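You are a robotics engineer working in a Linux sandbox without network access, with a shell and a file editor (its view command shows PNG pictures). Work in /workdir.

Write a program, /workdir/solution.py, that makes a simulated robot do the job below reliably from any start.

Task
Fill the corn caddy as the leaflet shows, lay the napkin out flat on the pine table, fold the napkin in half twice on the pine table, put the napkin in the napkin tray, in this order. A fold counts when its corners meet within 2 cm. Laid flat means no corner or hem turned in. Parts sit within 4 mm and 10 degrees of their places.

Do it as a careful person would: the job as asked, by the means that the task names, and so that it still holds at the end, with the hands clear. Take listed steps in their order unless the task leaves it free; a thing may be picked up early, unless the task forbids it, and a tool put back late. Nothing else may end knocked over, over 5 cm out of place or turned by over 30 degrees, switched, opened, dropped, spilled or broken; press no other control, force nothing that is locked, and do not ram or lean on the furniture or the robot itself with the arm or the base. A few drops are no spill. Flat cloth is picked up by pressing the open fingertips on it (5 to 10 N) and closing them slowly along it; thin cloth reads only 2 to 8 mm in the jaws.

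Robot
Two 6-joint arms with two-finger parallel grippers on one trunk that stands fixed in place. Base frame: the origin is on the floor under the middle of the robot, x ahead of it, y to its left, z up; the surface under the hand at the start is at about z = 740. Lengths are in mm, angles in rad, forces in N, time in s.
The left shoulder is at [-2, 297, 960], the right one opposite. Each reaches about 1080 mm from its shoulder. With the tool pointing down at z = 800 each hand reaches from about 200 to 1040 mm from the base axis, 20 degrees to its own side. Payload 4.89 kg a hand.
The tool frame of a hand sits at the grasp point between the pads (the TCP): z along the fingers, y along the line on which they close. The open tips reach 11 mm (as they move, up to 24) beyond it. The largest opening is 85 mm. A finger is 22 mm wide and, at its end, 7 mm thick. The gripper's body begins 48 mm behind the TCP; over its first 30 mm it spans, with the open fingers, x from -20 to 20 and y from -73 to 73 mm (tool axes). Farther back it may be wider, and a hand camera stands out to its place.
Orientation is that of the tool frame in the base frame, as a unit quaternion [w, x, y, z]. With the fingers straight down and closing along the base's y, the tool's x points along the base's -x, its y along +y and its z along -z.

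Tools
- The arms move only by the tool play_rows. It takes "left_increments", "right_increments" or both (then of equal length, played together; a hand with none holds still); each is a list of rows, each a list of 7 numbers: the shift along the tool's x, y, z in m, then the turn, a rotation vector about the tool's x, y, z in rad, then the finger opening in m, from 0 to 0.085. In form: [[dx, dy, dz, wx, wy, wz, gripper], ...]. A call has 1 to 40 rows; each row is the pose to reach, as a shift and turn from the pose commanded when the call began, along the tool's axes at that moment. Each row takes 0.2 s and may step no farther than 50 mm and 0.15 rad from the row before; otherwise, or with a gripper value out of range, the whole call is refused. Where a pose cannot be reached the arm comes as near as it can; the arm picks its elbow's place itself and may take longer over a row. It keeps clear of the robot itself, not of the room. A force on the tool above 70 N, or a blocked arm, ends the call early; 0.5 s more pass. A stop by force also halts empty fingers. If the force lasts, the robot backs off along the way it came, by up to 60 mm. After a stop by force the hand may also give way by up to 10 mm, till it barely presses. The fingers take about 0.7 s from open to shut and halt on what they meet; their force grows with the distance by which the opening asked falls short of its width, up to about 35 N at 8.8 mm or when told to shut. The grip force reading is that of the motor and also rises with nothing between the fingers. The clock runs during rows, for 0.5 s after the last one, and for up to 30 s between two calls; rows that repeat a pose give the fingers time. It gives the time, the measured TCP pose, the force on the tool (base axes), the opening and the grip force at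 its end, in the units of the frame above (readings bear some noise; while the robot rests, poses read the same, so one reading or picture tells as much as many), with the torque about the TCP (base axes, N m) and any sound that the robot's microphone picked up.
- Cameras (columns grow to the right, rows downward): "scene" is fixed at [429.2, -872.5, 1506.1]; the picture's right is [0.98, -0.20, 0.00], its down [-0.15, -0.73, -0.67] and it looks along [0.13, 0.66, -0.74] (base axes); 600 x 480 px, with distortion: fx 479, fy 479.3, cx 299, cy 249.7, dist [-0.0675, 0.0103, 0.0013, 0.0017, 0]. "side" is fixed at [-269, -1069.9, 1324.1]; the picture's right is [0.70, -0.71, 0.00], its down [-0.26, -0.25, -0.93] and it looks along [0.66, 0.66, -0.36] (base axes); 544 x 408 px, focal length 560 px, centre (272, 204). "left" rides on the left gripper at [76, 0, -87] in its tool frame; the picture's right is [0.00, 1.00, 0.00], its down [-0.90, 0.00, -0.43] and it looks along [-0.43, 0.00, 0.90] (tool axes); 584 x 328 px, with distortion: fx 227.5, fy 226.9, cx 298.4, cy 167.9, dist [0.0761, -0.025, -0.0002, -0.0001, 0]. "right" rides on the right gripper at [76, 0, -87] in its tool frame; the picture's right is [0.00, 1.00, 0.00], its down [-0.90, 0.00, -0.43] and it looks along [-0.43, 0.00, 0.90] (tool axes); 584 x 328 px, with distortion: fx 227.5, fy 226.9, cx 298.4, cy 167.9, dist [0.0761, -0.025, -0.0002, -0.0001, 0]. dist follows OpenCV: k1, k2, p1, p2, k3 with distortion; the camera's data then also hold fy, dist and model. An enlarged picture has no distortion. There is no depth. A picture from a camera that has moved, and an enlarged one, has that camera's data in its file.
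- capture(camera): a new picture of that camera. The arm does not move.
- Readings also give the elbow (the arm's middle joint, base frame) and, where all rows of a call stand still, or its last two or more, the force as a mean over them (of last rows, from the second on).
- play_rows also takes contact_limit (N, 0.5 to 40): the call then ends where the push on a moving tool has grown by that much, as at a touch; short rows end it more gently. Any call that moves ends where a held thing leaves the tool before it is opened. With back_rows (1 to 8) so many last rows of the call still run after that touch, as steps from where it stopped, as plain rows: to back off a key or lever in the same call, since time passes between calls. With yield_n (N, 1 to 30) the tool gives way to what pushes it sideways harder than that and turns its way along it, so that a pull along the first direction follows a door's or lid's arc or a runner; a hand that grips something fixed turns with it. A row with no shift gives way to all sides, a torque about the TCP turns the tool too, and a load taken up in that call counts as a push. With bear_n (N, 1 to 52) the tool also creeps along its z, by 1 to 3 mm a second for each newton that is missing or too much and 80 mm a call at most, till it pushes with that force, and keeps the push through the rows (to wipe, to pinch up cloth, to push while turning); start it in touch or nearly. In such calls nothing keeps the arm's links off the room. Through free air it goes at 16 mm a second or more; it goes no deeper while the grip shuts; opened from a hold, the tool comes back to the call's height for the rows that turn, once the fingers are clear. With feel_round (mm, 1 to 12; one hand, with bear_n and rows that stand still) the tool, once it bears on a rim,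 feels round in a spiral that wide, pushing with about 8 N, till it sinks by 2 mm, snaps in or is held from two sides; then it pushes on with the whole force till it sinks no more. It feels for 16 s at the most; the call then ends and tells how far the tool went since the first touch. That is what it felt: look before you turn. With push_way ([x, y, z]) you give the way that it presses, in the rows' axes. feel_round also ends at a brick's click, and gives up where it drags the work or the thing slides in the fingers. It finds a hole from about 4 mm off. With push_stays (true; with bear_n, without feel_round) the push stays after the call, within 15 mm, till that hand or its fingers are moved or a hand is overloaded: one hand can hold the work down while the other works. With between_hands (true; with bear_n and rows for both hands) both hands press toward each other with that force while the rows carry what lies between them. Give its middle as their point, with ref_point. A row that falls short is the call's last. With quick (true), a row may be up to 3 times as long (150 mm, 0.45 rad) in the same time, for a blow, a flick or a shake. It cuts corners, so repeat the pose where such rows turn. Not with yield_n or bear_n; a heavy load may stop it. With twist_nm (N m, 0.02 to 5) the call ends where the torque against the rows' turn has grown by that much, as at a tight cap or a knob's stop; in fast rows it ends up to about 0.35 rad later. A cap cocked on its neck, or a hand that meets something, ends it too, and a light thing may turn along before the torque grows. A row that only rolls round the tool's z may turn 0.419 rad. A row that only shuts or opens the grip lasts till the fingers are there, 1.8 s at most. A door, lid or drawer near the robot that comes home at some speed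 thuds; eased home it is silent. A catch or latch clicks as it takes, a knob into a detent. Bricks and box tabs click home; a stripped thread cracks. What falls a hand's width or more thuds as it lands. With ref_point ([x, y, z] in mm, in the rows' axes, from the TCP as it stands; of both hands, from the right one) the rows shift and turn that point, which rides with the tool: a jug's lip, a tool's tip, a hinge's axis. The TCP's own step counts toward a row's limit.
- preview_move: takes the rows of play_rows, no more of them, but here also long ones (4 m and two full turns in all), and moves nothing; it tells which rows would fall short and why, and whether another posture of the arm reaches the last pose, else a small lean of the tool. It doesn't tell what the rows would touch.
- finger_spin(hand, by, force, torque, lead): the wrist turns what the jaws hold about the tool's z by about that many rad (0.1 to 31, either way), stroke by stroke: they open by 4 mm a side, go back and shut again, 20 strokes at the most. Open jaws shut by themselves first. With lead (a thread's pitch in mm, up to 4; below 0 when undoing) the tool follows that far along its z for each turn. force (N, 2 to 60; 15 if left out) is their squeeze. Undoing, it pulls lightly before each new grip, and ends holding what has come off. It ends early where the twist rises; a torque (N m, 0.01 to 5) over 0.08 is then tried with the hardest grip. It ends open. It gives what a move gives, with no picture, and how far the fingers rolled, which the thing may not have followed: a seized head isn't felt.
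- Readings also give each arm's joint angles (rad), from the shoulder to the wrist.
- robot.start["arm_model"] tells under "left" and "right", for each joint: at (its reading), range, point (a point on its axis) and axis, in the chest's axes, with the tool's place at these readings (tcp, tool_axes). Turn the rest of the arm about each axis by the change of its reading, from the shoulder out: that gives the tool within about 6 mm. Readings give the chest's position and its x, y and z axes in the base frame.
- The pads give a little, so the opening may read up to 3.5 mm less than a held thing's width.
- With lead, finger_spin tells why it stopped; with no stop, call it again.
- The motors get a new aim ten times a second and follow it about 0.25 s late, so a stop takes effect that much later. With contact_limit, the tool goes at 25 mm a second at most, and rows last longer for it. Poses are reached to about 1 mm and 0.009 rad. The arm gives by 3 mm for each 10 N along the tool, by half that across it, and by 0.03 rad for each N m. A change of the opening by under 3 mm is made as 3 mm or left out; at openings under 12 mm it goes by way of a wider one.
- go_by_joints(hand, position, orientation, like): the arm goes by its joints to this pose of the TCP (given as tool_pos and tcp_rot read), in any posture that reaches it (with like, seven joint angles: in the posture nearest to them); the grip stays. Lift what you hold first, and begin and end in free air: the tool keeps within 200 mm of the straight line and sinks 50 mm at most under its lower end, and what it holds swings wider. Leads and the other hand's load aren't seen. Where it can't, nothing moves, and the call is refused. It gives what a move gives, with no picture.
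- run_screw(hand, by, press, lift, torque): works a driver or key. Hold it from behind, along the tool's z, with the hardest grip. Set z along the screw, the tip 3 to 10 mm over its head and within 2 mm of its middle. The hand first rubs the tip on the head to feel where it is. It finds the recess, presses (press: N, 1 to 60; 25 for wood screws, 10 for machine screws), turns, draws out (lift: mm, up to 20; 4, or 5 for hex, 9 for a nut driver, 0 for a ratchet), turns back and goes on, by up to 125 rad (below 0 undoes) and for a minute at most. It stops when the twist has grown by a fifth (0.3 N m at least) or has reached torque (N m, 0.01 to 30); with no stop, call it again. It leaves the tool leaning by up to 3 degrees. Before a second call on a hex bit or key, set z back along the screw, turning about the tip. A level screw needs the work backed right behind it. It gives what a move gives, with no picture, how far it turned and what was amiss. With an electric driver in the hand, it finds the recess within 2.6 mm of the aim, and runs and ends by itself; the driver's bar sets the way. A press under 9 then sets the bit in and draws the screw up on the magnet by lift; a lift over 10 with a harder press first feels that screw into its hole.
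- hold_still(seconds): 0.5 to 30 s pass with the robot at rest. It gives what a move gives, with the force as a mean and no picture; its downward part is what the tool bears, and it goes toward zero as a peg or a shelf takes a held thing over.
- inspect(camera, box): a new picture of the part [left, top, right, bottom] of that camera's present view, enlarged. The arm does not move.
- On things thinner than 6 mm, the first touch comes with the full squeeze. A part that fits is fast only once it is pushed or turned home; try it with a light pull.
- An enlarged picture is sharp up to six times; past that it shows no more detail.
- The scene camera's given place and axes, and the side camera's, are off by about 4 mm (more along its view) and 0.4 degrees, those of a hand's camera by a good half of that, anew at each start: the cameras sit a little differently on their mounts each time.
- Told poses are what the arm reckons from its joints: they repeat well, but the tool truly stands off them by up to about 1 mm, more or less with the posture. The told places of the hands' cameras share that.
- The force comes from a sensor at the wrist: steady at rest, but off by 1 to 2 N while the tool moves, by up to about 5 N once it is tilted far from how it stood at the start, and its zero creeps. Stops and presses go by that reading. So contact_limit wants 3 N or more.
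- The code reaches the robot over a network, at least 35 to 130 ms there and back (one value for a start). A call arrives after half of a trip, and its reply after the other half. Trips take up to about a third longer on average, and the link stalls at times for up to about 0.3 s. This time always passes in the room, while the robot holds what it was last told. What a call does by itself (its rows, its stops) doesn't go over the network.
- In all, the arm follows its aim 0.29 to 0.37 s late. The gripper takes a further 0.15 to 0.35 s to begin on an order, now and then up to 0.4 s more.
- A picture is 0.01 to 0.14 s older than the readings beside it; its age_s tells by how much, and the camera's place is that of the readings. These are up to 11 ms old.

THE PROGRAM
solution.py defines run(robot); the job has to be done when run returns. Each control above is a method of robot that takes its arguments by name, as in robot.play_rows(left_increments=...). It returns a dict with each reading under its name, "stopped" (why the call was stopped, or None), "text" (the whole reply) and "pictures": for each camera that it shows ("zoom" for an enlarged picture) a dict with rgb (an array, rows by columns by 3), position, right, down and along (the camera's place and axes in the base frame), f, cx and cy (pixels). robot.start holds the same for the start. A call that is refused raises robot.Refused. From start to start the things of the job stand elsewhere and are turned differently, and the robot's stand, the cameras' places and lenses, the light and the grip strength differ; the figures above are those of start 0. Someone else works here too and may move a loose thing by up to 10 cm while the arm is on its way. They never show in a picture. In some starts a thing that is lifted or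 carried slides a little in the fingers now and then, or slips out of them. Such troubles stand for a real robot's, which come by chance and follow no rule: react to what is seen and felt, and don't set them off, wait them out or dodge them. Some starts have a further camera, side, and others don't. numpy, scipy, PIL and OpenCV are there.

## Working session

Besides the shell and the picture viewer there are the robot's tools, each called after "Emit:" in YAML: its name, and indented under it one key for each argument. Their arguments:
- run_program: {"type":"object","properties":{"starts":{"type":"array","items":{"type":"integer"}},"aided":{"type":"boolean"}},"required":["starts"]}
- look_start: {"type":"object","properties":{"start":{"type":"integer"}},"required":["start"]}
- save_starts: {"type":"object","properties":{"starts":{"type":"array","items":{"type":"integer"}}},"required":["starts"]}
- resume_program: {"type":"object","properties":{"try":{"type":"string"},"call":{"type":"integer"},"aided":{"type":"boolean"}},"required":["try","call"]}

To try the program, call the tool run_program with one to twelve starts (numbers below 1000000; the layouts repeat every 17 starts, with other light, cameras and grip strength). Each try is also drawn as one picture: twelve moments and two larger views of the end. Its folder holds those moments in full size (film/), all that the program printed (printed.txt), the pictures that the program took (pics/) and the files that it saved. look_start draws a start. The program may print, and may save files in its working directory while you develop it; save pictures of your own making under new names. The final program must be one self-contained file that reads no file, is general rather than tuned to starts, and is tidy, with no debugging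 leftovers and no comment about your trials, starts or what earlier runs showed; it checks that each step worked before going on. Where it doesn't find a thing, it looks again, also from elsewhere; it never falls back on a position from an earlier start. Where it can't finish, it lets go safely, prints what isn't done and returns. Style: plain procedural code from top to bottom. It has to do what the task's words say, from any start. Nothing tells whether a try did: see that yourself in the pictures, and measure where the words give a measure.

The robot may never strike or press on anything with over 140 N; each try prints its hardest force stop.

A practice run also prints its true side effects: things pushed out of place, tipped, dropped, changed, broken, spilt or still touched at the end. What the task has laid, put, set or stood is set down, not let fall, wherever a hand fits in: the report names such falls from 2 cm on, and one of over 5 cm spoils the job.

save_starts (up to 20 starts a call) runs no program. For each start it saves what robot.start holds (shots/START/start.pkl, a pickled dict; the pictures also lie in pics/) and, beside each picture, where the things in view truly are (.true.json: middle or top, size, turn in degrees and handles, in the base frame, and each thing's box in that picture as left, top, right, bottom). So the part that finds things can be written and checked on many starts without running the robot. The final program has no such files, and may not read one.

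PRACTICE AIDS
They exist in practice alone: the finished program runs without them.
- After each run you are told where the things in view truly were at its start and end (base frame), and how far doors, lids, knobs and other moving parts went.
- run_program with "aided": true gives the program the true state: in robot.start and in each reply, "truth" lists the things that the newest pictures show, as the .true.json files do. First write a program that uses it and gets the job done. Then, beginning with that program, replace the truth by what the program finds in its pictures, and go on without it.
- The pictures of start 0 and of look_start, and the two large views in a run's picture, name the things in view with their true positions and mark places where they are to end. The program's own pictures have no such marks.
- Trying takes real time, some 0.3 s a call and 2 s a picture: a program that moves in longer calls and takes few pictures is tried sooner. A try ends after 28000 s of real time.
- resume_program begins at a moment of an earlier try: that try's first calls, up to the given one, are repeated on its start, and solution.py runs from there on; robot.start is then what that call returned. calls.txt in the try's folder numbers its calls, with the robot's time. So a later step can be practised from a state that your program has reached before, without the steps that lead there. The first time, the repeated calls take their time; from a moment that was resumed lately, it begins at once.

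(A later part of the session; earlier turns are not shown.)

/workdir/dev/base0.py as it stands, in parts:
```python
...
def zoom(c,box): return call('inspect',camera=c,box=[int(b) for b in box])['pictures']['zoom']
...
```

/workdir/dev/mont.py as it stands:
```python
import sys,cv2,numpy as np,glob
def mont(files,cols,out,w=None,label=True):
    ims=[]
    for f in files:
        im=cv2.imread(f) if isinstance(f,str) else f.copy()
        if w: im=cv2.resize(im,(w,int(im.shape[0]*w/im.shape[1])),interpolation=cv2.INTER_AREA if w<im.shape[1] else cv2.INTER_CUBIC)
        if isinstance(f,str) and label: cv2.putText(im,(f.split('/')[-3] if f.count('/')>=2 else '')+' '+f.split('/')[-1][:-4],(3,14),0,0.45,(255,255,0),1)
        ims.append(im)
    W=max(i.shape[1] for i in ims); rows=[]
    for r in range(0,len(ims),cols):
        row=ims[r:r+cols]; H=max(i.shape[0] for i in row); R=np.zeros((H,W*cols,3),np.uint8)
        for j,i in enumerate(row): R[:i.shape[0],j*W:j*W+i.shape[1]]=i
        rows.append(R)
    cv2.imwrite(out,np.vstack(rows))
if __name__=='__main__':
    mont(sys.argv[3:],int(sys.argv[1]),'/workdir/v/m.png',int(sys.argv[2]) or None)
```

```bash
cd /workdir; cat src/60_napkin.py dev/devtools.py dev/e10.py dev/e11.py
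```

```text
# ---------------------------------------------------------------- handling the napkin

ON_TABLE = TABLE + TIP + 5          # TCP height with the fingertips just above the cloth


def abreast(middle, facing, span, z, opening=None, rows=1, tilt=0):
    """A leg with both hands on a line through `middle` that lies across `facing`; they close along `facing`."""
    across = towards(facing + 90)
    lean = turned([*across, 0], -tilt)
    leg = {'rows': rows}
    for hand, side in zip(HANDS, (1, -1)):
        place = at_height(middle + side * across * span / 2, z) + TIP * (lean @ UP - UP)
        leg[hand] = (place, lean @ down(facing - side * 90), opening)
    return leg


def line_of(left, right):
    return (left + right) / 2, wrap(heading(left - right) - 90), dist(left, right)


def hands_line():
    return line_of(pose('left')[0][:2], pose('right')[0][:2])


def hands_for(p, q):
    """The two points as (left, right) for two hands at once, or None where the arms have no room for that."""
    options = []
    for left, right in ((p, q), (q, p)):
        facing = line_of(left, right)[1]
        reach = max(dist(left, ARM_AXIS['left']), dist(right, ARM_AXIS['right']))
        wrists = left + 100 * unit((60, 290) - left), right + 100 * unit((60, -290) - right)
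        room = min(dist(a, b) for a in (left, wrists[0]) for b in (right, wrists[1]))
        if -93 <= facing <= 112 and reach < 885 and room > 128:
            options.append((abs(facing) + reach / 10, left, right))
    return min(options, key=lambda option: option[0])[1:] if options else None


def holding(hand):
    return 0.6 < width(hand) < 20


def look_at_napkin(at=None):
    """Maps the napkin from above with the right hand's camera."""
    at = state['lane'] if at is None else at
    hurry([{'left': (at_height(state['lane'] + (-30, 300), 1000), down(-70), 85),
            'right': (at_height(at + (0, -52), 1153), down(90), 85)}, {'right': ()}])
    rgb, seen, origin = top_map(enlarge('right', [105, 0, 490, 216]), at)
    cloth = cloth_map(rgb, seen)
    if cloth:
        cloth['origin'] = origin
    dev_view(rgb, seen, origin, cloth)  #dev
    return cloth


def press_shut(hands, force):
    """Presses the open fingertips on the cloth and draws them slowly together."""
    opening = max(state['opening'][h] for h in hands)
    legs = [{h: () for h in hands}]
    for k, gap in enumerate([*np.linspace(opening, 13, int((opening - 13) / 3.3) + 1)[1:], 0]):
        legs.append({h: (pose(h)[0] + pose(h)[1][:, 0] * 0.4 * (-1) ** k, None, gap) for h in hands})
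    if not glide(legs + [{h: () for h in hands}] * 2, bear_n=force):
        glide([{h: (pose(h)[0] + UP, None, 0) for h in hands}])


def pinch(left, right, opening, force, shifts=None):
    """Pinches the cloth up at two points; a hand that gets nothing tries again, wider and shifted."""
    middle, facing, span = line_of(left, right)
    hurry([abreast(middle, facing, max(span, 240), 900, opening), abreast(middle, facing, span, 830),
           abreast(middle, facing, span, ON_TABLE, rows=2)])
    aims = dict(zip(HANDS, (left, right)))
    if any(dist(pose(h)[0], at_height(aims[h], ON_TABLE)) > 7 for h in HANDS):
        log('SHORT', info())  #dev
        return False
    press_shut(HANDS, force)
    log('pinch', opening, force, info())  #dev
    for k in (1, 2, 3):
        empty = [h for h in HANDS if width(h) < 1.1]
        if not empty or shifts is None:
            break
        again = {h: aims[h] + k * shifts[HANDS.index(h)] for h in empty}
        glide([{h: (at_height(p, ON_TABLE + 12),) for h, p in again.items()},
               {**{h: (None, None, opening + 6 * k) for h in empty}, 'rows': 3},
               {**{h: (at_height(p, ON_TABLE),) for h, p in again.items()}, 'rows': 2}])
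        press_shut(empty, force + 4)
        log('retry', info())  #dev
    return all(holding(h) for h in HANDS)


def carry(legs, **options):
    return glide(legs, carrying=True, **options) and all(holding(h) for h in HANDS)


def open_and_rise(opening):
    glide([{**{h: (None, None, opening) for h in HANDS}, 'rows': 3}, {h: () for h in HANDS},
           {**{h: (pose(h)[0] + 95 * UP,) for h in HANDS}, 'rows': 2}])


def give_up_hold():
    """Lays whatever the hands still hold of the napkin down in the lane, and lets go."""
    log('LOST', info())  #dev
    holders = [h for h in HANDS if holding(h)]
    if len(holders) == 1 and pose(holders[0])[0][2] > 850:
        hand, lane = holders[0], state['lane']
        side = 1 if hand == 'left' else -1
        other = HANDS[hand == 'left']
        hurry([{other: (at_height(lane + (-30, -side * 330), 1080), down(side * 70), 85),
                hand: (at_height(lane + (-130, 0), 1200), down(-side * 90))}])
        glide([{hand: (at_height(lane + (200, 0), 790),)}, {hand: (at_height(lane + (210, 0), ON_TABLE),)}])
    elif holders:
        glide([{h: (at_height(pose(h)[0], ON_TABLE + 2),) for h in holders}])
    open_and_rise(50)


def footing(cloth, point, along, opening):
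    """The place near `point` where both open fingertips stand on the cloth."""
    near = point + np.dstack(np.meshgrid(np.arange(-50, 51, 1.5), np.arange(-50, 51, 1.5))).reshape(-1, 2)
    half = opening / 2
    feet = np.array([a * along + b * left_of(along) for a in (-8, 0, 8) for b in (-half - 5, -half, 0, half, half + 5)])
    cover = sample(cloth['mask'], near[:, None] + feet).mean(1)
    return near[np.argmax(cover * 120 - dist(near, point))] + cloth['origin']


def choose_hem(cloth, last_way):
    """The two ends of the best hem: (hands' points, opening, whether it is a whole side)."""
    best = None
    for score, a, b, fit in hems(cloth) if cloth['share'] > 0.33 else []:
        along = unit(b - a)
        inward = left_of(along)
        score *= (0.6 if inward[0] * last_way > 0.7 else 1) * (0.93 if abs(along[1]) < 0.6 else 1)
        if score > (best[0] if best else 120):
            opening = state['hem_opening'] if dist(a, b) > 270 else 44
            inset = (opening / 2 + 9) * inward
            points = hands_for(footing(cloth, a + 13 * along + inset, along, opening),
                               footing(cloth, b - 13 * along + inset, along, opening))
            if points:
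                best = score, points, opening, dist(a, b) > 315 and fit > 0.9
    return best and best[1:]


def choose_tips(cloth):
    """Two pointed places of a heap that have all the rest on one side."""
    points, sharp = tips(cloth)
    best = None
    for i in range(len(points)):
        for j in range(i):
            along = unit(points[i] - points[j])
            inward = left_of(along) * np.sign((cloth['middle'] - points[i]) @ left_of(along))
            score = sharp[i] + sharp[j] + ((cloth['outline'] - points[i]) @ inward).min() / 200 + 0.05 * np.random.rand()
            if dist(points[i], points[j]) > 140 and (best is None or score > best[0]):
                pair = hands_for(footing(cloth, points[i], along, 48), footing(cloth, points[j], along, 48))
                if pair:
                    best = score, pair, 48, False
    return best and best[1:]


def spread(cloth, points, opening, whole_side):
    """Lifts the napkin by two points and drapes it along the lane. Gives the way it was drawn along x, or 0."""
    along = unit(points[0] - points[1])
    inward = left_of(along) * np.sign((cloth['middle'] + cloth['origin'] - points[0]) @ left_of(along))
    force = state['hem_force'] if cloth['share'] > 0.6 else 10
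    if not pinch(*points, opening, force, (3 * inward - 4 * along, 3 * inward + 4 * along)):
        give_up_hold()
        return 0
    middle, facing, span = hands_line()
    way = 1 if inward @ towards(facing) > 0 else -1
    lane = state['lane']
    if whole_side:
        top, start, end = 1125, lane + (185 * way, 0), lane + (2 - 197 * way, 0)
    else:
        top, start, end = 1190, lane + (-45 + 155 * way, 0), lane + (-20 - 190 * way, 0)
    rise = middle + 90 * inward
    rise[0] = np.clip(rise[0], lane[0] - 200, lane[0] + 140)
    held = carry([abreast(middle + 20 * inward, facing, span - 5, 830, rows=2), abreast(rise, 0.7 * facing, span - 6, 1060),
                  abreast(start, 0, max(span - 7, 150), top)], step=70, turn=0.22, quick=True)
    if held and not whole_side:
        glide([abreast(start, 0, SIDE - 5, top)], contact_limit=3)
        span = hands_line()[2] - 6
        log('stretch', info())  #dev
    if not (held and carry([abreast(start, 0, span - 4, min(top, 1150) - 15, rows=2),
                            abreast(end + (35 * way, 0), 0, span - 4, 795), abreast(end, 0, span - 3, ON_TABLE, rows=2)])):
        give_up_hold()
        return 0
    open_and_rise(opening + 10)
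    return -way


def unroll(cloth, way):
    """Drags the napkin by its trailing corners against `way`, so that the hem that was held rolls out."""
    box = box_of(cloth) + cloth['origin']
    points = hands_for(*[p + 42 * unit(box.mean(0) - p) for p in box[np.argsort(way * box[:, 0])[:2]]])
    if not points:
        return
    middle, facing, span = line_of(*points)
    pull = np.clip(-75 * way, state['lane'][0] - 218 - box[:, 0].min(), None)
    hurry([abreast(middle, facing, span, 900, 0), abreast(middle, facing, span, 830), abreast(middle, facing, span, ON_TABLE, rows=2)])
    glide([{h: () for h in HANDS}, abreast(middle + (pull, 0), facing, span + 14, ON_TABLE, rows=6)], bear_n=5)
    hurry([{h: (pose(h)[0] + 90 * UP,) for h in HANDS}])


def fold_over(facing, ahead, end):
    """With the fold line in the fingers: lifts the napkin clear and draws it down along `ahead`, the hands to `end`."""
    middle, was, span = hands_line()
    hang = ON_TABLE + SIDE / 2 - 24
    start = end - 245 * ahead
    if not carry([abreast(middle, was, span - 6, 800, rows=2), abreast(middle, was, span - 7, 860),
                  abreast((middle + start) / 2, (was + facing) / 2, span - 7, hang + 35, rows=2),
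                  abreast(start, facing, span - 6, hang + 25, rows=3), abreast(start, facing, span - 6, hang + 20, rows=2)]):
        give_up_hold()
        return
    log('hang', info())  #dev
    if not carry([abreast(start + 55 * ahead, facing, span - 5, hang - 20, rows=2),
                  abreast(end - 70 * ahead, facing, span - 4, 790), abreast(end - 12 * ahead, facing, span - 3, 778, rows=2),
                  abreast(end, facing, span - 2, ON_TABLE + 1)]):
        give_up_hold()
        return
    log('laid', info())  #dev
    open_and_rise(28)


def first_fold(cloth, sheet):
    """Folds the flat napkin over the midline that runs away from the robot."""
    points = hands_for(*max(sheet['midlines'], key=lambda line: abs(line[0, 0] - line[1, 0])) + cloth['origin'])
    if not points:
        return False
    along = unit(points[0] - points[1])
    if pinch(*points, 42, 12, (-4 * along, 4 * along)):
        fold_over(90 * np.sign(hands_line()[1]), towards(-90), state['lane'] + (-15, -78))
    else:
        give_up_hold()
    return True


def second_fold(cloth, way):
    """Folds the halved napkin over its short midline; the firm press brings the lower layer into the fingers too."""
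    box = box_of(cloth) + cloth['origin']
    k = int(dist(box[0], box[1]) < dist(box[1], box[2]))
    ends = (box[k] + box[k + 1]) / 2, (box[k + 2] + box[(k + 3) % 4]) / 2
    middle, along = np.mean(ends, 0), unit(ends[0] - ends[1])
    points = hands_for(middle + 71 * along, middle - 71 * along)
    if not points:
        return False
    if pinch(*points, *state['fold_pinch']) and width('left') > 2.6:
        fold_over(0, np.array([way, 0.0]), state['lane'] + (-20 + 100 * way, 0))
    else:
        give_up_hold()
    return True


def into_tray(cloth, way):
    """Takes the folded napkin by its last fold and draws it over the tray's rim, which keeps its free edges straight."""
    box = box_of(cloth) + cloth['origin']
    a, b = box[np.argsort(-way * box[:, 0])[:2]]
    along = unit(a - b)
    inward = left_of(along) * np.sign(-way * left_of(along)[0])
    opening, inset, force = state['tray_pinch']
    middle = (a + b) / 2 + inset * inward
    points = hands_for(middle + 70 * along, middle - 70 * along)
    if not points:
        return False
    if not (pinch(*points, opening, force) and width('left') > 3.4):
        give_up_hold()
        return False
    middle, was, span = hands_line()
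    centre, facing = state['tray']
    ahead = way * towards(facing)
    lean = -way * 35

    def over_tray(along, z, tilt=0, rows=1, slack=6):
        return abreast(centre + along * ahead, facing, span - slack, z, None, rows, tilt)
    held = carry([abreast(middle + 10 * inward, was, span - 6, 815, rows=2), abreast(middle + 70 * inward, was, span - 7, 965),
                  over_tray(-135, 965, lean), over_tray(-135, 912, lean, 3)])
    log('hang', info())  #dev
    held = held and carry([over_tray(-90, 902, lean * 0.9, 2), over_tray(-40, 872, lean * 0.6, 2), over_tray(-5, 820, lean * 0.2, 2),
                           over_tray(40, 786, 0, 2, 4), over_tray(57, ON_TABLE + 7, 0, 2, 2)])
    log('in', held, info())  #dev
    open_and_rise(44)
    return True


import json, os
STARTS={(600,0):0,(555,78):1,(560,-1):2,(560,20):3,(554,83):4,(547,122):5,(558,54):6,(553,91):7,(556,72):8,(640,119):9,(560,8):10,(560,4):11,(561,15):12,(560,-8):13,(643,106):14,(557,60):15,(620,-22):16}
def startno(robot):
    p=robot.start['left_tool_pos']
    return STARTS[min(STARTS,key=lambda k:np.hypot(k[0]-p[0],k[1]-p[1]))]
def log(*a):
    open('log.txt','a').write('%.1f '%state['now']['clock']+' '.join(map(str,a))+'\n')
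def info():
    return str([np.round(pose(h)[0]).astype(int).tolist() for h in HANDS]).replace(' ','')+' '+str([width(h) for h in HANDS])
def truth(name):
    return [t for t in state.get('truth') or [] if t['name']==name]
def gaps():
    n=truth('napkin')
    if not n: return None
    k=np.array(n[0]['own_corners'])
    return [round(float(dist(k[i],k[j]))) for i,j in ((0,1),(2,3),(1,2),(3,0),(0,2),(1,3))]
def dev_view(rgb,seen,o,c):
    n=truth('napkin'); state['k']=state.get('k',0)+1
    np.savez_compressed('map%02d.npz'%state['k'],rgb=rgb,seen=seen,o=o,true=np.array(n[0]['own_corners']) if n else 0,open=n[0]['lies_open'] if n else 0)
    if not c: log('VIEW',state['k'],'none'); return
    fs=flat_sheet(c) if c['share']>.8 else None; b=box_of(c)
    log('VIEW',state['k'],'share %.2f'%c['share'],'open',n and n[0]['lies_open'],'miss',fs and '/'.join(str(round(m.max())) for m in fs['missing']),'box',dist(b,np.roll(b,1,0)).round().astype(int).tolist(),'gaps',gaps(),'z',n and [int(p[2]-740) for p in n[0]['own_corners']],'real',round(time.time()-state['t0']))
def begin(robot):
    state.update(robot=robot,now=robot.start,truth=robot.start.get('truth'),t0=time.time())
    state['opening']={h:(lambda w:0 if w<15 else min(w,85))(robot.start[h+'_width']) for h in HANDS}
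def run(robot):
    begin(robot); no=startno(robot)
    i=[0,2,3,6,7,8,10,11,12,13,14,16].index(no)
    state['hem_opening'],state['hem_force']=[(36,16),(44,10)][i%2]
    state['fold_pinch']=[(44,25),(48,18),(44,32)][(i//2)%3]
    state['tray_pinch']=[(50,18,25),(54,22,18)][i//6]
    log({k:state[k] for k in ('hem_opening','fold_pinch','tray_pinch')})
    T=truth('pine table')[0]['top']; E=T[0]-395; b=truth('seasoning board')[0]
    hurry([{'left':([E+230,T[1]+480,1100],down(-90),85),'right':([E+230,T[1]-180,1100],down(90),85)},{'right':()}])
    capture('right'); capture('left')
    tr=[t for t in truth('napkin tray') if 'top' in t][0]; state['tray']=np.array(tr['top'][:2]),wrap(tr['yaw'],90)
    y1=(tr['top'][1]-110*(abs(np.cos(np.radians(tr['yaw'])))+abs(np.sin(np.radians(tr['yaw']))))-8)
    state['lane']=np.array([E+230,(b['centre'][1]+120+y1)/2])
    if i==0:
        r=act('preview_move',**increments([abreast_row for abreast_row in track_of([abreast(state['lane'],0,140,800),abreast(state['lane'],90,140,800),abreast(state['lane']+(500,0),0,140,800)],1000,10)]))
        log('PREVIEW',{k:v for k,v in r.items() if k!='truth'})
    lay=1 if tr['top'][0]<415 else -1
    way=0; pulled=True
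    while True:
        c=look_at_napkin(); fs=c['share']>.8 and flat_sheet(c)
        if (fs and fs['missing'].max()<=13) or time.time()-state['t0']>1100: break
        if not pulled and c['share']>.86: log('pull'); unroll(c,way); pulled=True; continue
        way=spread(c,*(choose_hem(c,-way) or choose_tips(c))); pulled=not way
    if not (fs and fs['missing'].max()<=22): return
    log('FOLD1'); first_fold(c,fs); c=look_at_napkin()
    for k in range(2):
        if not 0.43<c['share']<0.56: break
        log('FOLD2'); second_fold(c,lay); c=look_at_napkin()
    for k in range(2):
        if not 0.2<c['share']<0.3 or max(gaps())>70: break
        log('TRAY')
        if into_tray(c,lay):
            t=state['tray'][0]
            hurry([{'right':(at_height(state['lane']+(0,-200),1000),down(90),85),'left':([t[0],t[1]+52,1050],down(-90),85)},{'left':()}])
            rgb,seen,o=top_map(enlarge('left',[105,0,490,216]),t,z=748.); dev_view(rgb,seen,o,cloth_map(rgb,seen)); break
        c=look_at_napkin()
def counter(tag):
    for k in range(1000):
        try: os.mkdir('/tmp/%s_%d'%(tag,k)); return k
        except FileExistsError: pass
def slide_shut(lead,hem,move,force):
    opening=state['opening'][hem]; gaps_=[opening,*np.linspace(opening,13,int((opening-13)/3.3)+1)[1:],0,0,0]
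    legs=[{h:() for h in HANDS}]; n=len(gaps_)
    for k,g in enumerate(gaps_):
        d=np.r_[move,0]*(k+1)/n
        legs.append({lead:(pose(lead)[0]+d+unit(d)*1.5,),hem:(pose(hem)[0]+d,None,g)})
    glide(legs+[{h:() for h in HANDS}]*2,bear_n=force)
def run(robot):
    begin(robot); k=counter('c11'); V=k%4; log('V',V)
    p=pose('right')[0]; state['lane']=p[:2]+(0,52)
    c=look_at_napkin(); box=box_of(c)+c['origin']
    k=int(dist(box[0],box[1])<dist(box[1],box[2]))
    ends=sorted([(box[k]+box[k+1])/2,(box[k+2]+box[(k+3)%4])/2],key=lambda p:-p[1]); along=unit(ends[0]-ends[1])
    l,r=ends[0]-along*(14 if V!=2 else 9),ends[1]+along*(10 if V!=2 else 28)
    m,f,s=line_of(l,r)
    hurry([abreast(m,f,240,900,42),abreast(m,f,s,830),abreast(m,f,s,ON_TABLE+1,rows=2)])
    press_shut(['right'],8); log('F',info())
    if V==2:
        glide([{'right':(pose('right')[0]+3*UP,)},{'right':(pose('right')[0]+3*UP-np.r_[along*14,0],),'left':(None,turned([1,0,0],-6)@pose('left')[1]),'rows':2}])
        enlarge('left',[220,110,376,230]); press_shut(['left'],8)
        glide([{'right':(pose('right')[0]+np.r_[along*8,0],)}])
    else:
        slide_shut('right','left',-along*[80,80,0,50][V],[5,10,0,8][V])
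    log('H',info()); m,f,s=hands_line()
    glide([abreast(m,f,s-4,800,rows=2)]); log('up',info()); enlarge('left',[200,110,396,260])
    fold_over(0,np.array([-1.,0]),state['lane']+(-120,0)); look_at_napkin()
```

```bash
cd /workdir; ls runs | head -100 | tr '\n' ' '; echo; ls runs/017_start0/pics | head -20; cat shots/0/pics/000_right.true.json | python3 -c "
import json,sys
d=json.load(sys.stdin)
print(type(d), d.keys() if isinstance(d,dict) else len(d))
for t in (d if isinstance(d,list) else d.get('things',[])): print(json.dumps(t))
"
```

```text
002_start0 003_start0 004_start0 004_start1 004_start2 004_start3 006_start0 006_start1 006_start2 006_start3 006_start4 006_start5 006_start6 006_start7 006_start8 006_start9 007_start4 008_start0 008_start10 008_start11 008_start12 008_start13 008_start14 008_start16 008_start2 008_start3 008_start6 008_start7 008_start8 009_start0 009_start10 009_start11 009_start12 009_start13 009_start14 009_start16 009_start2 009_start3 009_start6 009_start7 009_start8 010_start0 010_start10 010_start11 010_start12 010_start13 010_start14 010_start16 010_start2 010_start3 010_start6 010_start7 010_start8 011_start11 012_start11 013_start11 014_start11 015_start11 016_start11 017_start0 017_start10 017_start11 017_start12 017_start13 017_start14 017_start16 017_start2 017_start3 017_start6 017_start7 017_start8 018_start11 019_start11 020_start11 
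000_left.json
000_left.png
000_right.json
000_right.png
000_scene.json
000_scene.png
000_side.json
000_side.png
002_right.json
002_right.png
003_left.json
003_left.png
006_zoom.json
006_zoom.png
018_zoom.json
018_zoom.png
028_zoom.json
028_zoom.png
039_zoom.json
039_zoom.png
<class 'dict'> dict_keys(['time_s', 'things'])
{"name": "corn caddy", "centre": [457.0, -394.0, 756.0], "size": [200.0, 140.0, 32.0], "yaw": -80.0, "tilt": 0, "foot_top_z": [740.0, 772.0], "box": [244, 53, 367, 153]}
{"name": "salt shaker", "centre": [637.0, -401.0, 784.0], "size": [34.0, 34.0, 65.0], "yaw": -165.0, "tilt": 0, "foot_top_z": [752.0, 817.0], "box": [296, 189, 314, 219]}
{"name": "chili shaker", "centre": [744.0, -370.0, 772.0], "size": [34.0, 34.0, 65.0], "yaw": 136.0, "tilt": 0, "foot_top_z": [740.0, 805.0], "box": [310, 225, 327, 256]}
{"name": "lavender shaker", "centre": [703.0, -433.0, 784.0], "size": [34.0, 34.0, 65.0], "yaw": -21.0, "tilt": 0, "foot_top_z": [752.0, 817.0], "box": [281, 214, 298, 245]}
{"name": "butter cup", "centre": [595.0, -543.0, 760.0], "size": [50.0, 50.0, 40.0], "yaw": -45.0, "tilt": 0, "foot_top_z": [740.0, 780.0], "box": [218, 165, 248, 195]}
{"name": "butter cup lid", "centre": [684.0, -265.0, 764.0], "size": [50.0, 50.0, 25.0], "yaw": 136.0, "tilt": 0, "foot_top_z": [752.0, 777.0], "box": [355, 205, 378, 225]}
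{"name": "corn holder", "centre": [783.0, -440.0, 749.0], "size": [18.0, 18.0, 67.0], "yaw": 35.0, "tilt": 90, "foot_top_z": [738.0, 761.0], "box": [276, 238, 299, 252]}
{"name": "corn holder", "centre": [624.0, -292.0, 761.0], "size": [18.0, 18.0, 67.0], "yaw": 129.0, "tilt": 90, "foot_top_z": [752.0, 770.0], "box": [348, 181, 367, 203]}
{"name": "napkin", "centre": [598.0, -34.0, 761.0], "corners": [[533.0, -131.0, 741.0], [658.0, -109.0, 745.0], [651.0, 100.0, 746.0], [576.0, 65.0, 741.0]], "top_z": 803.0, "own_corners": [[598.0, -128.0, 741.0], [509.0, -51.0, 741.0], [674.0, 66.0, 742.0], [656.0, -24.0, 777.0]], "lies_open": 0.22, "box": [429, 133, 565, 217]}
{"name": "pine table", "top": [748.0, -240.0, 740.0], "size": [1590.0, 790.0], "yaw": 90.0}
{"name": "napkin tray", "top": [516.0, 309.0, 746.0], "size": [223.0, 223.0], "yaw": -96.0}
{"name": "seasoning board", "centre": [643.0, -370.0, 758.0], "size": [230.0, 145.0, 37.0], "yaw": -90.0, "tilt": 0, "foot_top_z": [740.0, 777.0], "box": [263, 165, 377, 224]}
{"name": "napkin tray", "centre": [516.0, 309.0, 755.0], "size": [235.0, 235.0, 30.0], "yaw": -96.0, "tilt": 0, "foot_top_z": [740.0, 770.0], "box": [596, 164, 608, 192]}
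```

View /workdir/start0/pics/000_right.png

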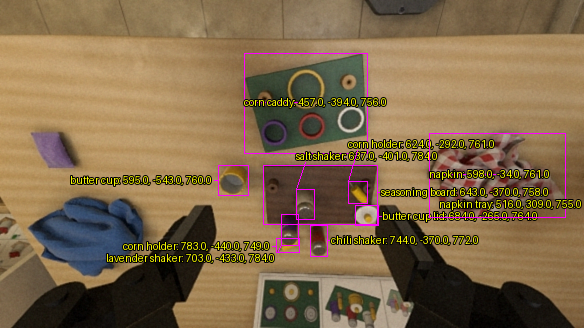

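```bash
cd /workdir; ls runs/002_start0/pics runs/003_start0/pics | grep png | tr '\n' ' '; ls runs/002_start0 runs/004_start0; python3 - <<'E'
import json,glob
for n in range(17):
    things={}
    for f in glob.glob(f'shots/{n}/pics/*.true.json'):
        for t in json.load(open(f))['things']:
            if 'centre' in t and t['name']!='napkin': things[(t['name'],tuple(t['centre']))]=t
    s=''
    for (nm,c),t in sorted(things.items()):
        if nm in('napkin tray',): continue
        s+=' %s(%d,%d,%d y%d t%d)'%(''.join(w[0] for w in nm.split())+nm[1],*c,t['yaw'],t['tilt'])
    print(n,s)
E
```

```text
000_left.png 000_right.png 000_scene.png 000_side.png 001_zoom.png 002_zoom.png 003_zoom.png 004_zoom.png 006_right.png 007_zoom.png 000_left.png 000_right.png 000_scene.png 000_side.png 002_left.png 003_zoom.png 005_left.png 009_left.png 013_side.png 016_right.png runs/002_start0:
calls.txt
film
film.png
pics
printed.txt
solution.py

runs/004_start0:
calls.txt
film
film.png
pics
printed.txt
solution.py
0  bcu(595,-543,760 y-45 t0) bclu(684,-265,764 y136 t0) csh(744,-370,772 y136 t0) cco(457,-394,756 y-80 t0) cho(624,-292,761 y129 t90) cho(783,-440,749 y35 t90) lsa(703,-433,784 y-21 t0) ssa(637,-401,784 y-165 t0) sbe(643,-370,758 y-90 t0)
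1  bcu(634,-326,772 y-105 t0) bclu(827,-289,752 y101 t0) csh(660,-464,757 y171 t90) cco(504,-323,756 y-90 t0) cho(737,-273,761 y-146 t90) cho(754,-222,749 y2 t90) lsa(765,-459,772 y2 t0) ssa(671,-564,757 y8 t90) sbe(672,-307,758 y-90 t0)
2  bcu(605,-403,772 y66 t0) bclu(683,-328,764 y-88 t0) csh(593,-480,784 y62 t0) cco(462,-391,756 y-82 t0) cho(553,-552,749 y-88 t90) cho(699,-492,761 y121 t90) lsa(707,-560,772 y18 t0) ssa(621,-593,772 y46 t0) sbe(643,-420,758 y-90 t0)
3  bcu(702,-383,772 y4 t0) bclu(598,-371,764 y-93 t0) csh(750,-474,772 y-11 t0) cco(456,-397,756 y-91 t0) cho(633,-320,761 y-23 t90) cho(666,-323,761 y38 t90) lsa(596,-561,772 y15 t0) ssa(674,-576,757 y177 t90) sbe(632,-408,758 y-93 t0)
4  bcu(806,-223,760 y-61 t0) bclu(625,-291,764 y87 t0) cla(1000,-212,873 y-79 t0) csh(664,-356,784 y-95 t0) cco(504,-331,756 y-90 t0) cho(610,-435,749 y7 t90) cho(698,-266,761 y-178 t90) lsa(742,-467,772 y-14 t0) ssa(663,-150,757 y-175 t90) sbe(693,-320,758 y-90 t0)
5  bcu(770,-446,768 y-77 t27) bclu(657,-284,764 y-90 t0) csh(680,-482,772 y-17 t0) cco(491,-309,756 y-92 t0) cho(732,-286,761 y129 t90) cho(817,-323,749 y-176 t90) lsa(625,-377,784 y-70 t0) ssa(734,-144,757 y-178 t90) sbe(693,-320,758 y-90 t0)
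6  bcu(662,-544,760 y94 t0) bclu(593,-319,764 y-93 t0) csh(723,-317,772 y26 t0) cco(451,-397,756 y-90 t0) cho(586,-385,761 y107 t90) cho(671,-318,761 y-155 t90) lsa(750,-404,772 y-144 t0) ssa(656,-258,784 y-19 t0) sbe(628,-357,758 y-93 t0)
7  bcu(657,-406,772 y-90 t0) bclu(657,-334,764 y-90 t0) csh(582,-479,757 y-91 t90) cco(497,-351,756 y-95 t0) cho(685,-537,749 y82 t90) cho(787,-295,749 y-23 t90) lsa(813,-413,772 y-62 t0) ssa(735,-291,784 y-165 t0) sbe(693,-370,758 y-90 t0)
8  bcu(607,-456,772 y-90 t0) bclu(719,-579,752 y63 t0) csh(602,-594,757 y-179 t90) cco(472,-400,756 y-92 t0) cho(667,-368,761 y153 t90) cho(744,-470,749 y127 t90) lsa(754,-399,772 y116 t0) ssa(608,-372,784 y-64 t0) sbe(643,-420,758 y-90 t0)
9  bcu(601,-531,760 y-110 t0) bclu(543,-422,764 y-97 t0) csh(590,-306,784 y-144 t0) cco(401,-364,756 y-86 t0) cho(669,-228,749 y-145 t90) cho(707,-382,749 y44 t90) lsa(488,-328,760 y98 t83) ssa(693,-307,772 y-80 t0) sbe(593,-370,758 y-90 t0)
10  bcu(552,-458,772 y149 t0) bclu(502,-385,764 y-84 t0) csh(678,-463,772 y-117 t0) cco(369,-424,756 y-89 t0) cho(462,-602,749 y146 t90) cho(563,-562,749 y127 t90) lsa(599,-581,757 y6 t90) ssa(605,-366,784 y150 t0) sbe(542,-417,758 y-84 t0)Traceback (most recent call last):
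  File "<stdin>", line 10, in <module>
KeyError: 'yaw'
```

```bash
cd /workdir; python3 dev/mont.py 2 700 runs/002_start0/pics/00[1-4]_zoom.png runs/002_start0/pics/007_zoom.png runs/002_start0/pics/006_right.png; python3 - <<'E'
import json,glob
for n in range(11,17):
    things={}
    for f in glob.glob(f'shots/{n}/pics/*.true.json'):
        for t in json.load(open(f))['things']:
            if 'centre' in t and t['name']!='napkin': things[(t['name'],tuple(t['centre']))]=t
    s=''
    for (nm,c),t in sorted(things.items()):
        if nm in('napkin tray',): continue
        s+=' %s(%d,%d,%d y%d t%d)'%(''.join(w[0] for w in nm.split())+nm[1],*c,t.get('yaw',999),t.get('tilt',999))
    print(n,s)
E
```

```text
11  btl(588,-816,768 y999 t999) bcu(464,-509,760 y149 t0) bclu(447,-366,764 y-73 t0) cla(808,-222,873 y-86 t0) csh(612,-430,757 y89 t90) cco(318,-331,756 y-94 t0) cho(520,-413,761 y-135 t90) cho(664,-298,749 y21 t90) lsa(621,-239,772 y-121 t0) ssa(531,-254,784 y-120 t0) sbe(491,-327,758 y-92 t0)
12  bcu(673,-515,772 y60 t0) bclu(759,-394,752 y-75 t0) csh(747,-326,772 y-155 t0) cco(443,-436,756 y-91 t0) cho(549,-490,749 y-2 t90) cho(703,-448,761 y104 t90) lsa(649,-314,784 y10 t0) ssa(755,-520,772 y-110 t0) sbe(643,-420,758 y-90 t0)
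13  bcu(673,-355,760 y153 t0) bclu(656,-441,752 y-14 t0) csh(591,-501,784 y148 t0) cco(356,-407,756 y-84 t0) cho(485,-355,761 y-56 t90) cho(547,-555,749 y71 t90) lsa(504,-457,784 y128 t0) ssa(560,-371,784 y-120 t0) sbe(527,-409,758 y-91 t0)
14  bcu(564,-353,772 y122 t0) bclu(678,-393,752 y172 t0) cla(868,-239,873 y-90 t0) csh(674,-233,772 y150 t0) cco(348,-305,756 y-85 t0) cho(460,-381,751 y16 t98) cho(597,-267,761 y-16 t90) lsa(495,-272,784 y7 t0) ssa(538,-462,772 y-68 t0) sbe(551,-317,758 y-92 t0)
15  bcu(578,-447,772 y-101 t0) bclu(593,-323,764 y117 t0) csh(639,-541,772 y-103 t0) cco(451,-371,756 y-96 t0) cho(648,-231,749 y-15 t90) cho(771,-375,749 y-75 t90) lsa(759,-283,757 y-85 t90) ssa(750,-456,772 y146 t0) sbe(630,-379,758 y-87 t0)
16  bcu(720,-371,760 y39 t0) bclu(535,-362,764 y133 t0) csh(535,-577,772 y-37 t0) cco(394,-413,756 y-86 t0) cho(610,-452,761 y-175 t90) cho(627,-307,761 y-101 t90) lsa(566,-461,784 y82 t0) ssa(685,-452,772 y-47 t0) sbe(593,-417,758 y-92 t0)
```

View /workdir/v/m.png

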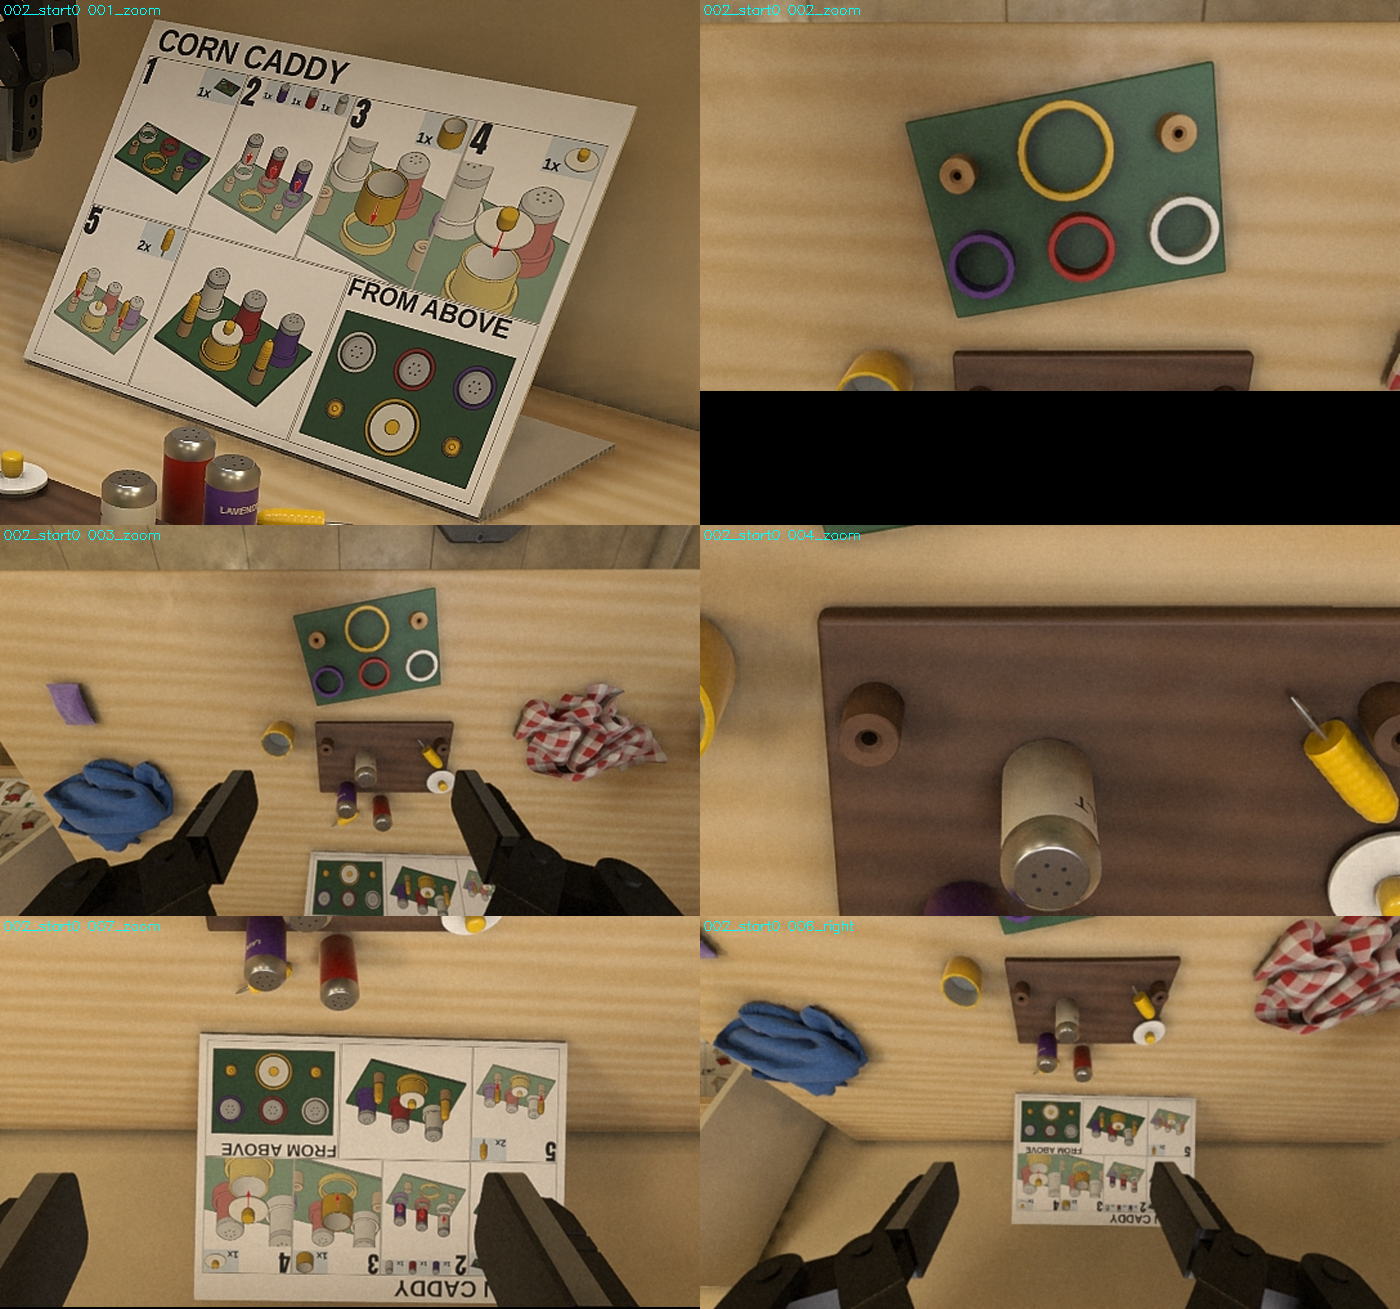

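```bash
cd /workdir
python3 - <<'E'
from PIL import Image
import glob,json,pickle
for f in sorted(glob.glob('runs/002_start0/pics/*zoom.png'))+['runs/017_start0/pics/006_zoom.png']:
    print(f,Image.open(f).size,json.load(open(f[:-3]+'json')))
s=pickle.load(open('shots/0/start.pkl','rb'))
print(s.keys()); print(json.dumps(s['arm_model'],default=lambda a:a.tolist())[:2500])
for n in range(0,37,3):
    s=pickle.load(open(f'shots/{n}/start.pkl','rb')); p=s['pictures']['right']; print(n,s['right_tool_pos'],s['right_tcp_rot'],p['rgb'].shape,p['f'],p['position'],p['along'],p.get('dist'))
E
cat dev/kin.py
```

```text
runs/002_start0/pics/001_zoom.png (544, 408) {'position': [-269.0, -1069.9, 1324.1], 'right': [0.7022, -0.712, 0.0], 'down': [-0.2555, -0.252, -0.9334], 'along': [0.6646, 0.6554, -0.3588], 'f': 1524.5, 'cx': -96.6, 'cy': 282.9, 'age_s': 0.092}
runs/002_start0/pics/002_zoom.png (584, 327) {'position': [375.0, -414.1, 1166.4], 'right': [0.0012, 1.0, 0.0001], 'down': [0.9025, -0.0011, 0.4307], 'along': [0.4307, -0.0005, -0.9025], 'f': 505.9, 'cx': 288.5, 'cy': 300.2, 'age_s': 0.093}
runs/002_start0/pics/003_zoom.png (584, 327) {'position': [375.0, -414.1, 1166.4], 'right': [0.0012, 1.0, 0.0], 'down': [0.9025, -0.001, 0.4307], 'along': [0.4307, -0.0005, -0.9025], 'f': 233.5, 'cx': 298.5, 'cy': 167.2, 'age_s': 0.073}
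runs/002_start0/pics/004_zoom.png (584, 327) {'position': [375.0, -414.1, 1166.4], 'right': [0.0011, 1.0, 0.0], 'down': [0.9025, -0.001, 0.4307], 'along': [0.4307, -0.0005, -0.9025], 'f': 1064.0, 'cx': 261.3, 'cy': 83.7, 'age_s': 0.074}
runs/002_start0/pics/007_zoom.png (584, 327) {'position': [359.1, -413.4, 1108.9], 'right': [0.0022, 1.0, -0.0052], 'down': [0.5028, 0.0034, 0.8644], 'along': [0.8644, -0.0045, -0.5028], 'f': 468.8, 'cx': 239.9, 'cy': 139.2, 'age_s': 0.082}
runs/017_start0/pics/006_zoom.png (584, 327) {'position': [582.0, -161.9, 1240.0], 'right': [-1.0, -0.0008, 0.0009], 'down': [-0.0004, 0.9034, 0.429], 'along': [-0.0011, 0.429, -0.9034], 'f': 352.8, 'cx': 293.2, 'cy': 252.7, 'age_s': 0.084}
dict_keys(['stopped', 'text', 'clock', 'left_tool_pos', 'left_tcp_rot', 'left_force', 'left_ft_torque', 'left_width', 'left_gripper_force', 'left_joint angles', 'left_elbow', 'right_tool_pos', 'right_tcp_rot', 'right_force', 'right_ft_torque', 'right_width', 'right_gripper_force', 'right_joint angles', 'right_elbow', 'chest position', 'chest axes', 'pictures', 'arm_model'])
{"left": {"at": [0.46443, 0.46513, 0.0, 1.3556, 1.82108, 1.57045, 0.46426], "range": [[-2.96706, 2.96706], [-1.65806, 1.95477], [0.0, 0.0], [0.03491, 2.86234], [-1.15192, 4.76475], [-2.96706, 2.96706], [-3.05433, 3.05433]], "point": [[60.0, 420.0, 0.0], [-1.8, 296.6, 0.0], [-1.8, 296.6, 0.0], [227.3, 328.4, 379.9], [566.9, 158.3, 282.9], [510.0, 44.7, 282.9], [599.4, -0.1, 183.0]], "axis": [[0.0, 0.0, -1.0], [0.4479, 0.8941, 0.0], [0.0, 0.0, 0.0], [0.4479, 0.8941, 0.0], [-0.4479, -0.8941, 0.0], [0.8941, -0.4479, 0.0005], [-0.0003, 0.0005, 1.0]], "slides": [false, false, false, false, false, false, false], "tcp": [599.5, -0.2, 40.9], "tool_axes": [[-1.0, 0.0001, -0.0003], [0.0001, 1.0, -0.0005], [0.0003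, -0.0005, -1.0]]}, "right": {"at": [-0.33667, -0.29322, 0.0, 1.97903, 1.68634, 1.57062, -0.33685], "range": [[-2.96706, 2.96706], [-1.65806, 1.95477], [0.0, 0.0], [0.03491, 2.86234], [-1.15192, 4.76475], [-2.96706, 2.96706], [-3.05433, 3.05433]], "point": [[60.0, -420.0, 0.0], [105.6, -289.8, 0.0], [105.6, -289.8, 0.0], [-53.6, -372.8, 406.9], [313.9, -501.5, 361.8], [355.9, -381.6, 361.8], [450.3, -414.6, 261.9]], "axis": [[0.0, 0.0, 1.0], [0.3303, 0.9439, 0.0], [0.0, 0.0, 0.0], [0.3303, 0.9439, 0.0], [-0.3303, -0.9439, 0.0], [-0.9439, 0.3303, -0.0005], [0.0006, 0.0, -1.0]], "slides": [false, false, false, false, false, false, false], "tcp": [450.4, -414.6, 119.9], "tool_axes": [[-1.0, -0.0002, -0.0006], [-0.0002, 1.0, 0.0], [0.0006, 0.0, -1.0]]}}
0 [450.8, -414.2, 1080.0] [0.0, 0.0, 1.0, 0.0] (328, 584, 3) 227.5 [ 375.1 -414.  1166.3] [ 4.304e-01 -3.000e-04 -9.026e-01] [ 0.0761 -0.025  -0.0002 -0.0001  0.    ]
3 [477.7, -486.5, 1078.7] [0.0, 0.0, 1.0, 0.0] (328, 584, 3) 227.5 [ 402.8 -487.1 1165.1] [ 0.4295 -0.0019 -0.903 ] [ 0.0761 -0.025  -0.0002 -0.0001  0.    ]
6 [516.3, -401.4, 1001.4] [0.001, 0.0, 1.0, 0.0] (328, 584, 3) 227.5 [ 439.7 -401.7 1087.8] [ 4.324e-01 -6.000e-04 -9.017e-01] [ 0.0761 -0.025  -0.0002 -0.0001  0.    ]
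9 [532.1, -420.0, 1077.0] [0.0, 0.0, 1.0, 0.001] (328, 584, 3) 227.5 [ 455.8 -419.9 1163.8] [ 0.4293  0.001  -0.9031] [ 0.0761 -0.025  -0.0002 -0.0001  0.    ]
12 [474.8, -379.9, 1004.3] [0.0, -0.001, 1.0, 0.0] (328, 584, 3) 227.5 [ 398.8 -379.2 1090.7] [ 0.4324  0.0018 -0.9017] [ 0.0761 -0.025  -0.0002 -0.0001  0.    ]
15 [440.8, -409.1, 1063.9] [0.001, -0.001, 1.0, -0.001] (328, 584, 3) 227.5 [ 365.5 -409.2 1150.2] [ 0.4314 -0.0016 -0.9022] [ 0.0761 -0.025  -0.0002 -0.0001  0.    ]
18 [493.0, -376.0, 1004.5] [0.0, 0.0, 1.0, 0.0] (328, 584, 3) 227.5 [ 416.4 -375.8 1091.2] [ 0.4308  0.0011 -0.9024] [ 0.0761 -0.025  -0.0002 -0.0001  0.    ]
21 [638.7, -481.4, 1002.2] [0.001, 0.0, 1.0, 0.0] (328, 584, 3) 227.5 [ 561.8 -481.5 1088.6] [ 4.316e-01  9.000e-04 -9.021e-01] [ 0.0761 -0.025  -0.0002 -0.0001  0.    ]
24 [566.5, -418.2, 1069.7] [0.0, 0.0, 1.0, 0.0] (328, 584, 3) 227.5 [ 490.6 -418.9 1156.1] [ 4.305e-01 -9.000e-04 -9.026e-01] [ 0.0761 -0.025  -0.0002 -0.0001  0.    ]
27 [506.4, -499.0, 1066.8] [0.001, -0.001, 1.0, 0.0] (328, 584, 3) 227.5 [ 430.9 -498.6 1153.2] [ 0.4308 -0.     -0.9024] [ 0.0761 -0.025  -0.0002 -0.0001  0.    ]
30 [446.5, -414.0, 1048.8] [0.0, 0.0, 1.0, 0.0] (328, 584, 3) 227.5 [ 371.8 -413.4 1135.3] [ 4.303e-01 -5.000e-04 -9.027e-01] [ 0.0761 -0.025  -0.0002 -0.0001  0.    ]
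33 [475.3, -499.2, 1004.7] [0.0, -0.001, 1.0, 0.0] (328, 584, 3) 227.5 [ 400.5 -499.2 1090.9] [ 4.295e-01  2.000e-04 -9.031e-01] [ 0.0761 -0.025  -0.0002 -0.0001  0.    ]
36 [488.1, -445.2, 1014.5] [0.0, -0.001, 1.0, 0.0] (328, 584, 3) 227.5 [ 413.2 -445.1 1101.3] [ 0.4305 -0.0022 -0.9026] [ 0.0761 -0.025  -0.0002 -0.0001  0.    ]
def arm_pose(hand, q):
    m = S['model'][hand]
    R, t, pts, axes = np.eye(3), np.zeros(3), [], []
    for i in (0, 1, 3, 4, 5, 6):
        a = np.array(m['axis'][i]); a = a / np.linalg.norm(a); p = np.array(m['point'][i])
        pts.append(R @ p + t); axes.append(R @ a)
        Ri = cv2.Rodrigues(a * (q[i] - m['at'][i]))[0]
        t = t + R @ (p - Ri @ p); R = R @ Ri
    c = S['chest']
    return R @ np.array(m['tcp']) + t + c, R @ np.array(m['tool_axes']).T, np.array(pts) + c, np.array(axes)
def solve(hand, q, p, R, n=12):
    q = np.array(q, float)
    for _ in range(n):
        pc, Rc, pts, axes = arm_pose(hand, q)
        e = np.r_[(p - pc) / 300, cv2.Rodrigues(R @ Rc.T)[0].ravel()]
        if np.abs(e).max() < 2e-3: return q, True
        J = np.vstack([np.cross(axes, pc - pts).T / 300, axes.T])
        dq = J.T @ np.linalg.solve(J @ J.T + 1e-4 * np.eye(6), e)
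        q[[0, 1, 3, 4, 5, 6]] += dq * min(1, 0.4 / np.abs(dq).max())
    return q, False
def follow(hand, q, way):
    p0, R0, _, _ = arm_pose(hand, q); out=[]
    for p, R in way:
        p=np.array(p,float)
        w = Rot.from_matrix(R0.T @ R).as_rotvec(); n = max(1, int(np.linalg.norm(w) / .15), int(np.linalg.norm(p - p0) / 50)); ok=True; mx=0
        for i in range(1, n + 1):
            q2, o = solve(hand, q, p0 + (p - p0) * i / n, R0 @ Rot.from_rotvec(w * i / n).as_matrix()); ok&=o; mx=max(mx,np.abs(q2-q).max()); q=q2
        out.append((q.copy(),ok,mx)); p0,R0=p,R
    return out
```

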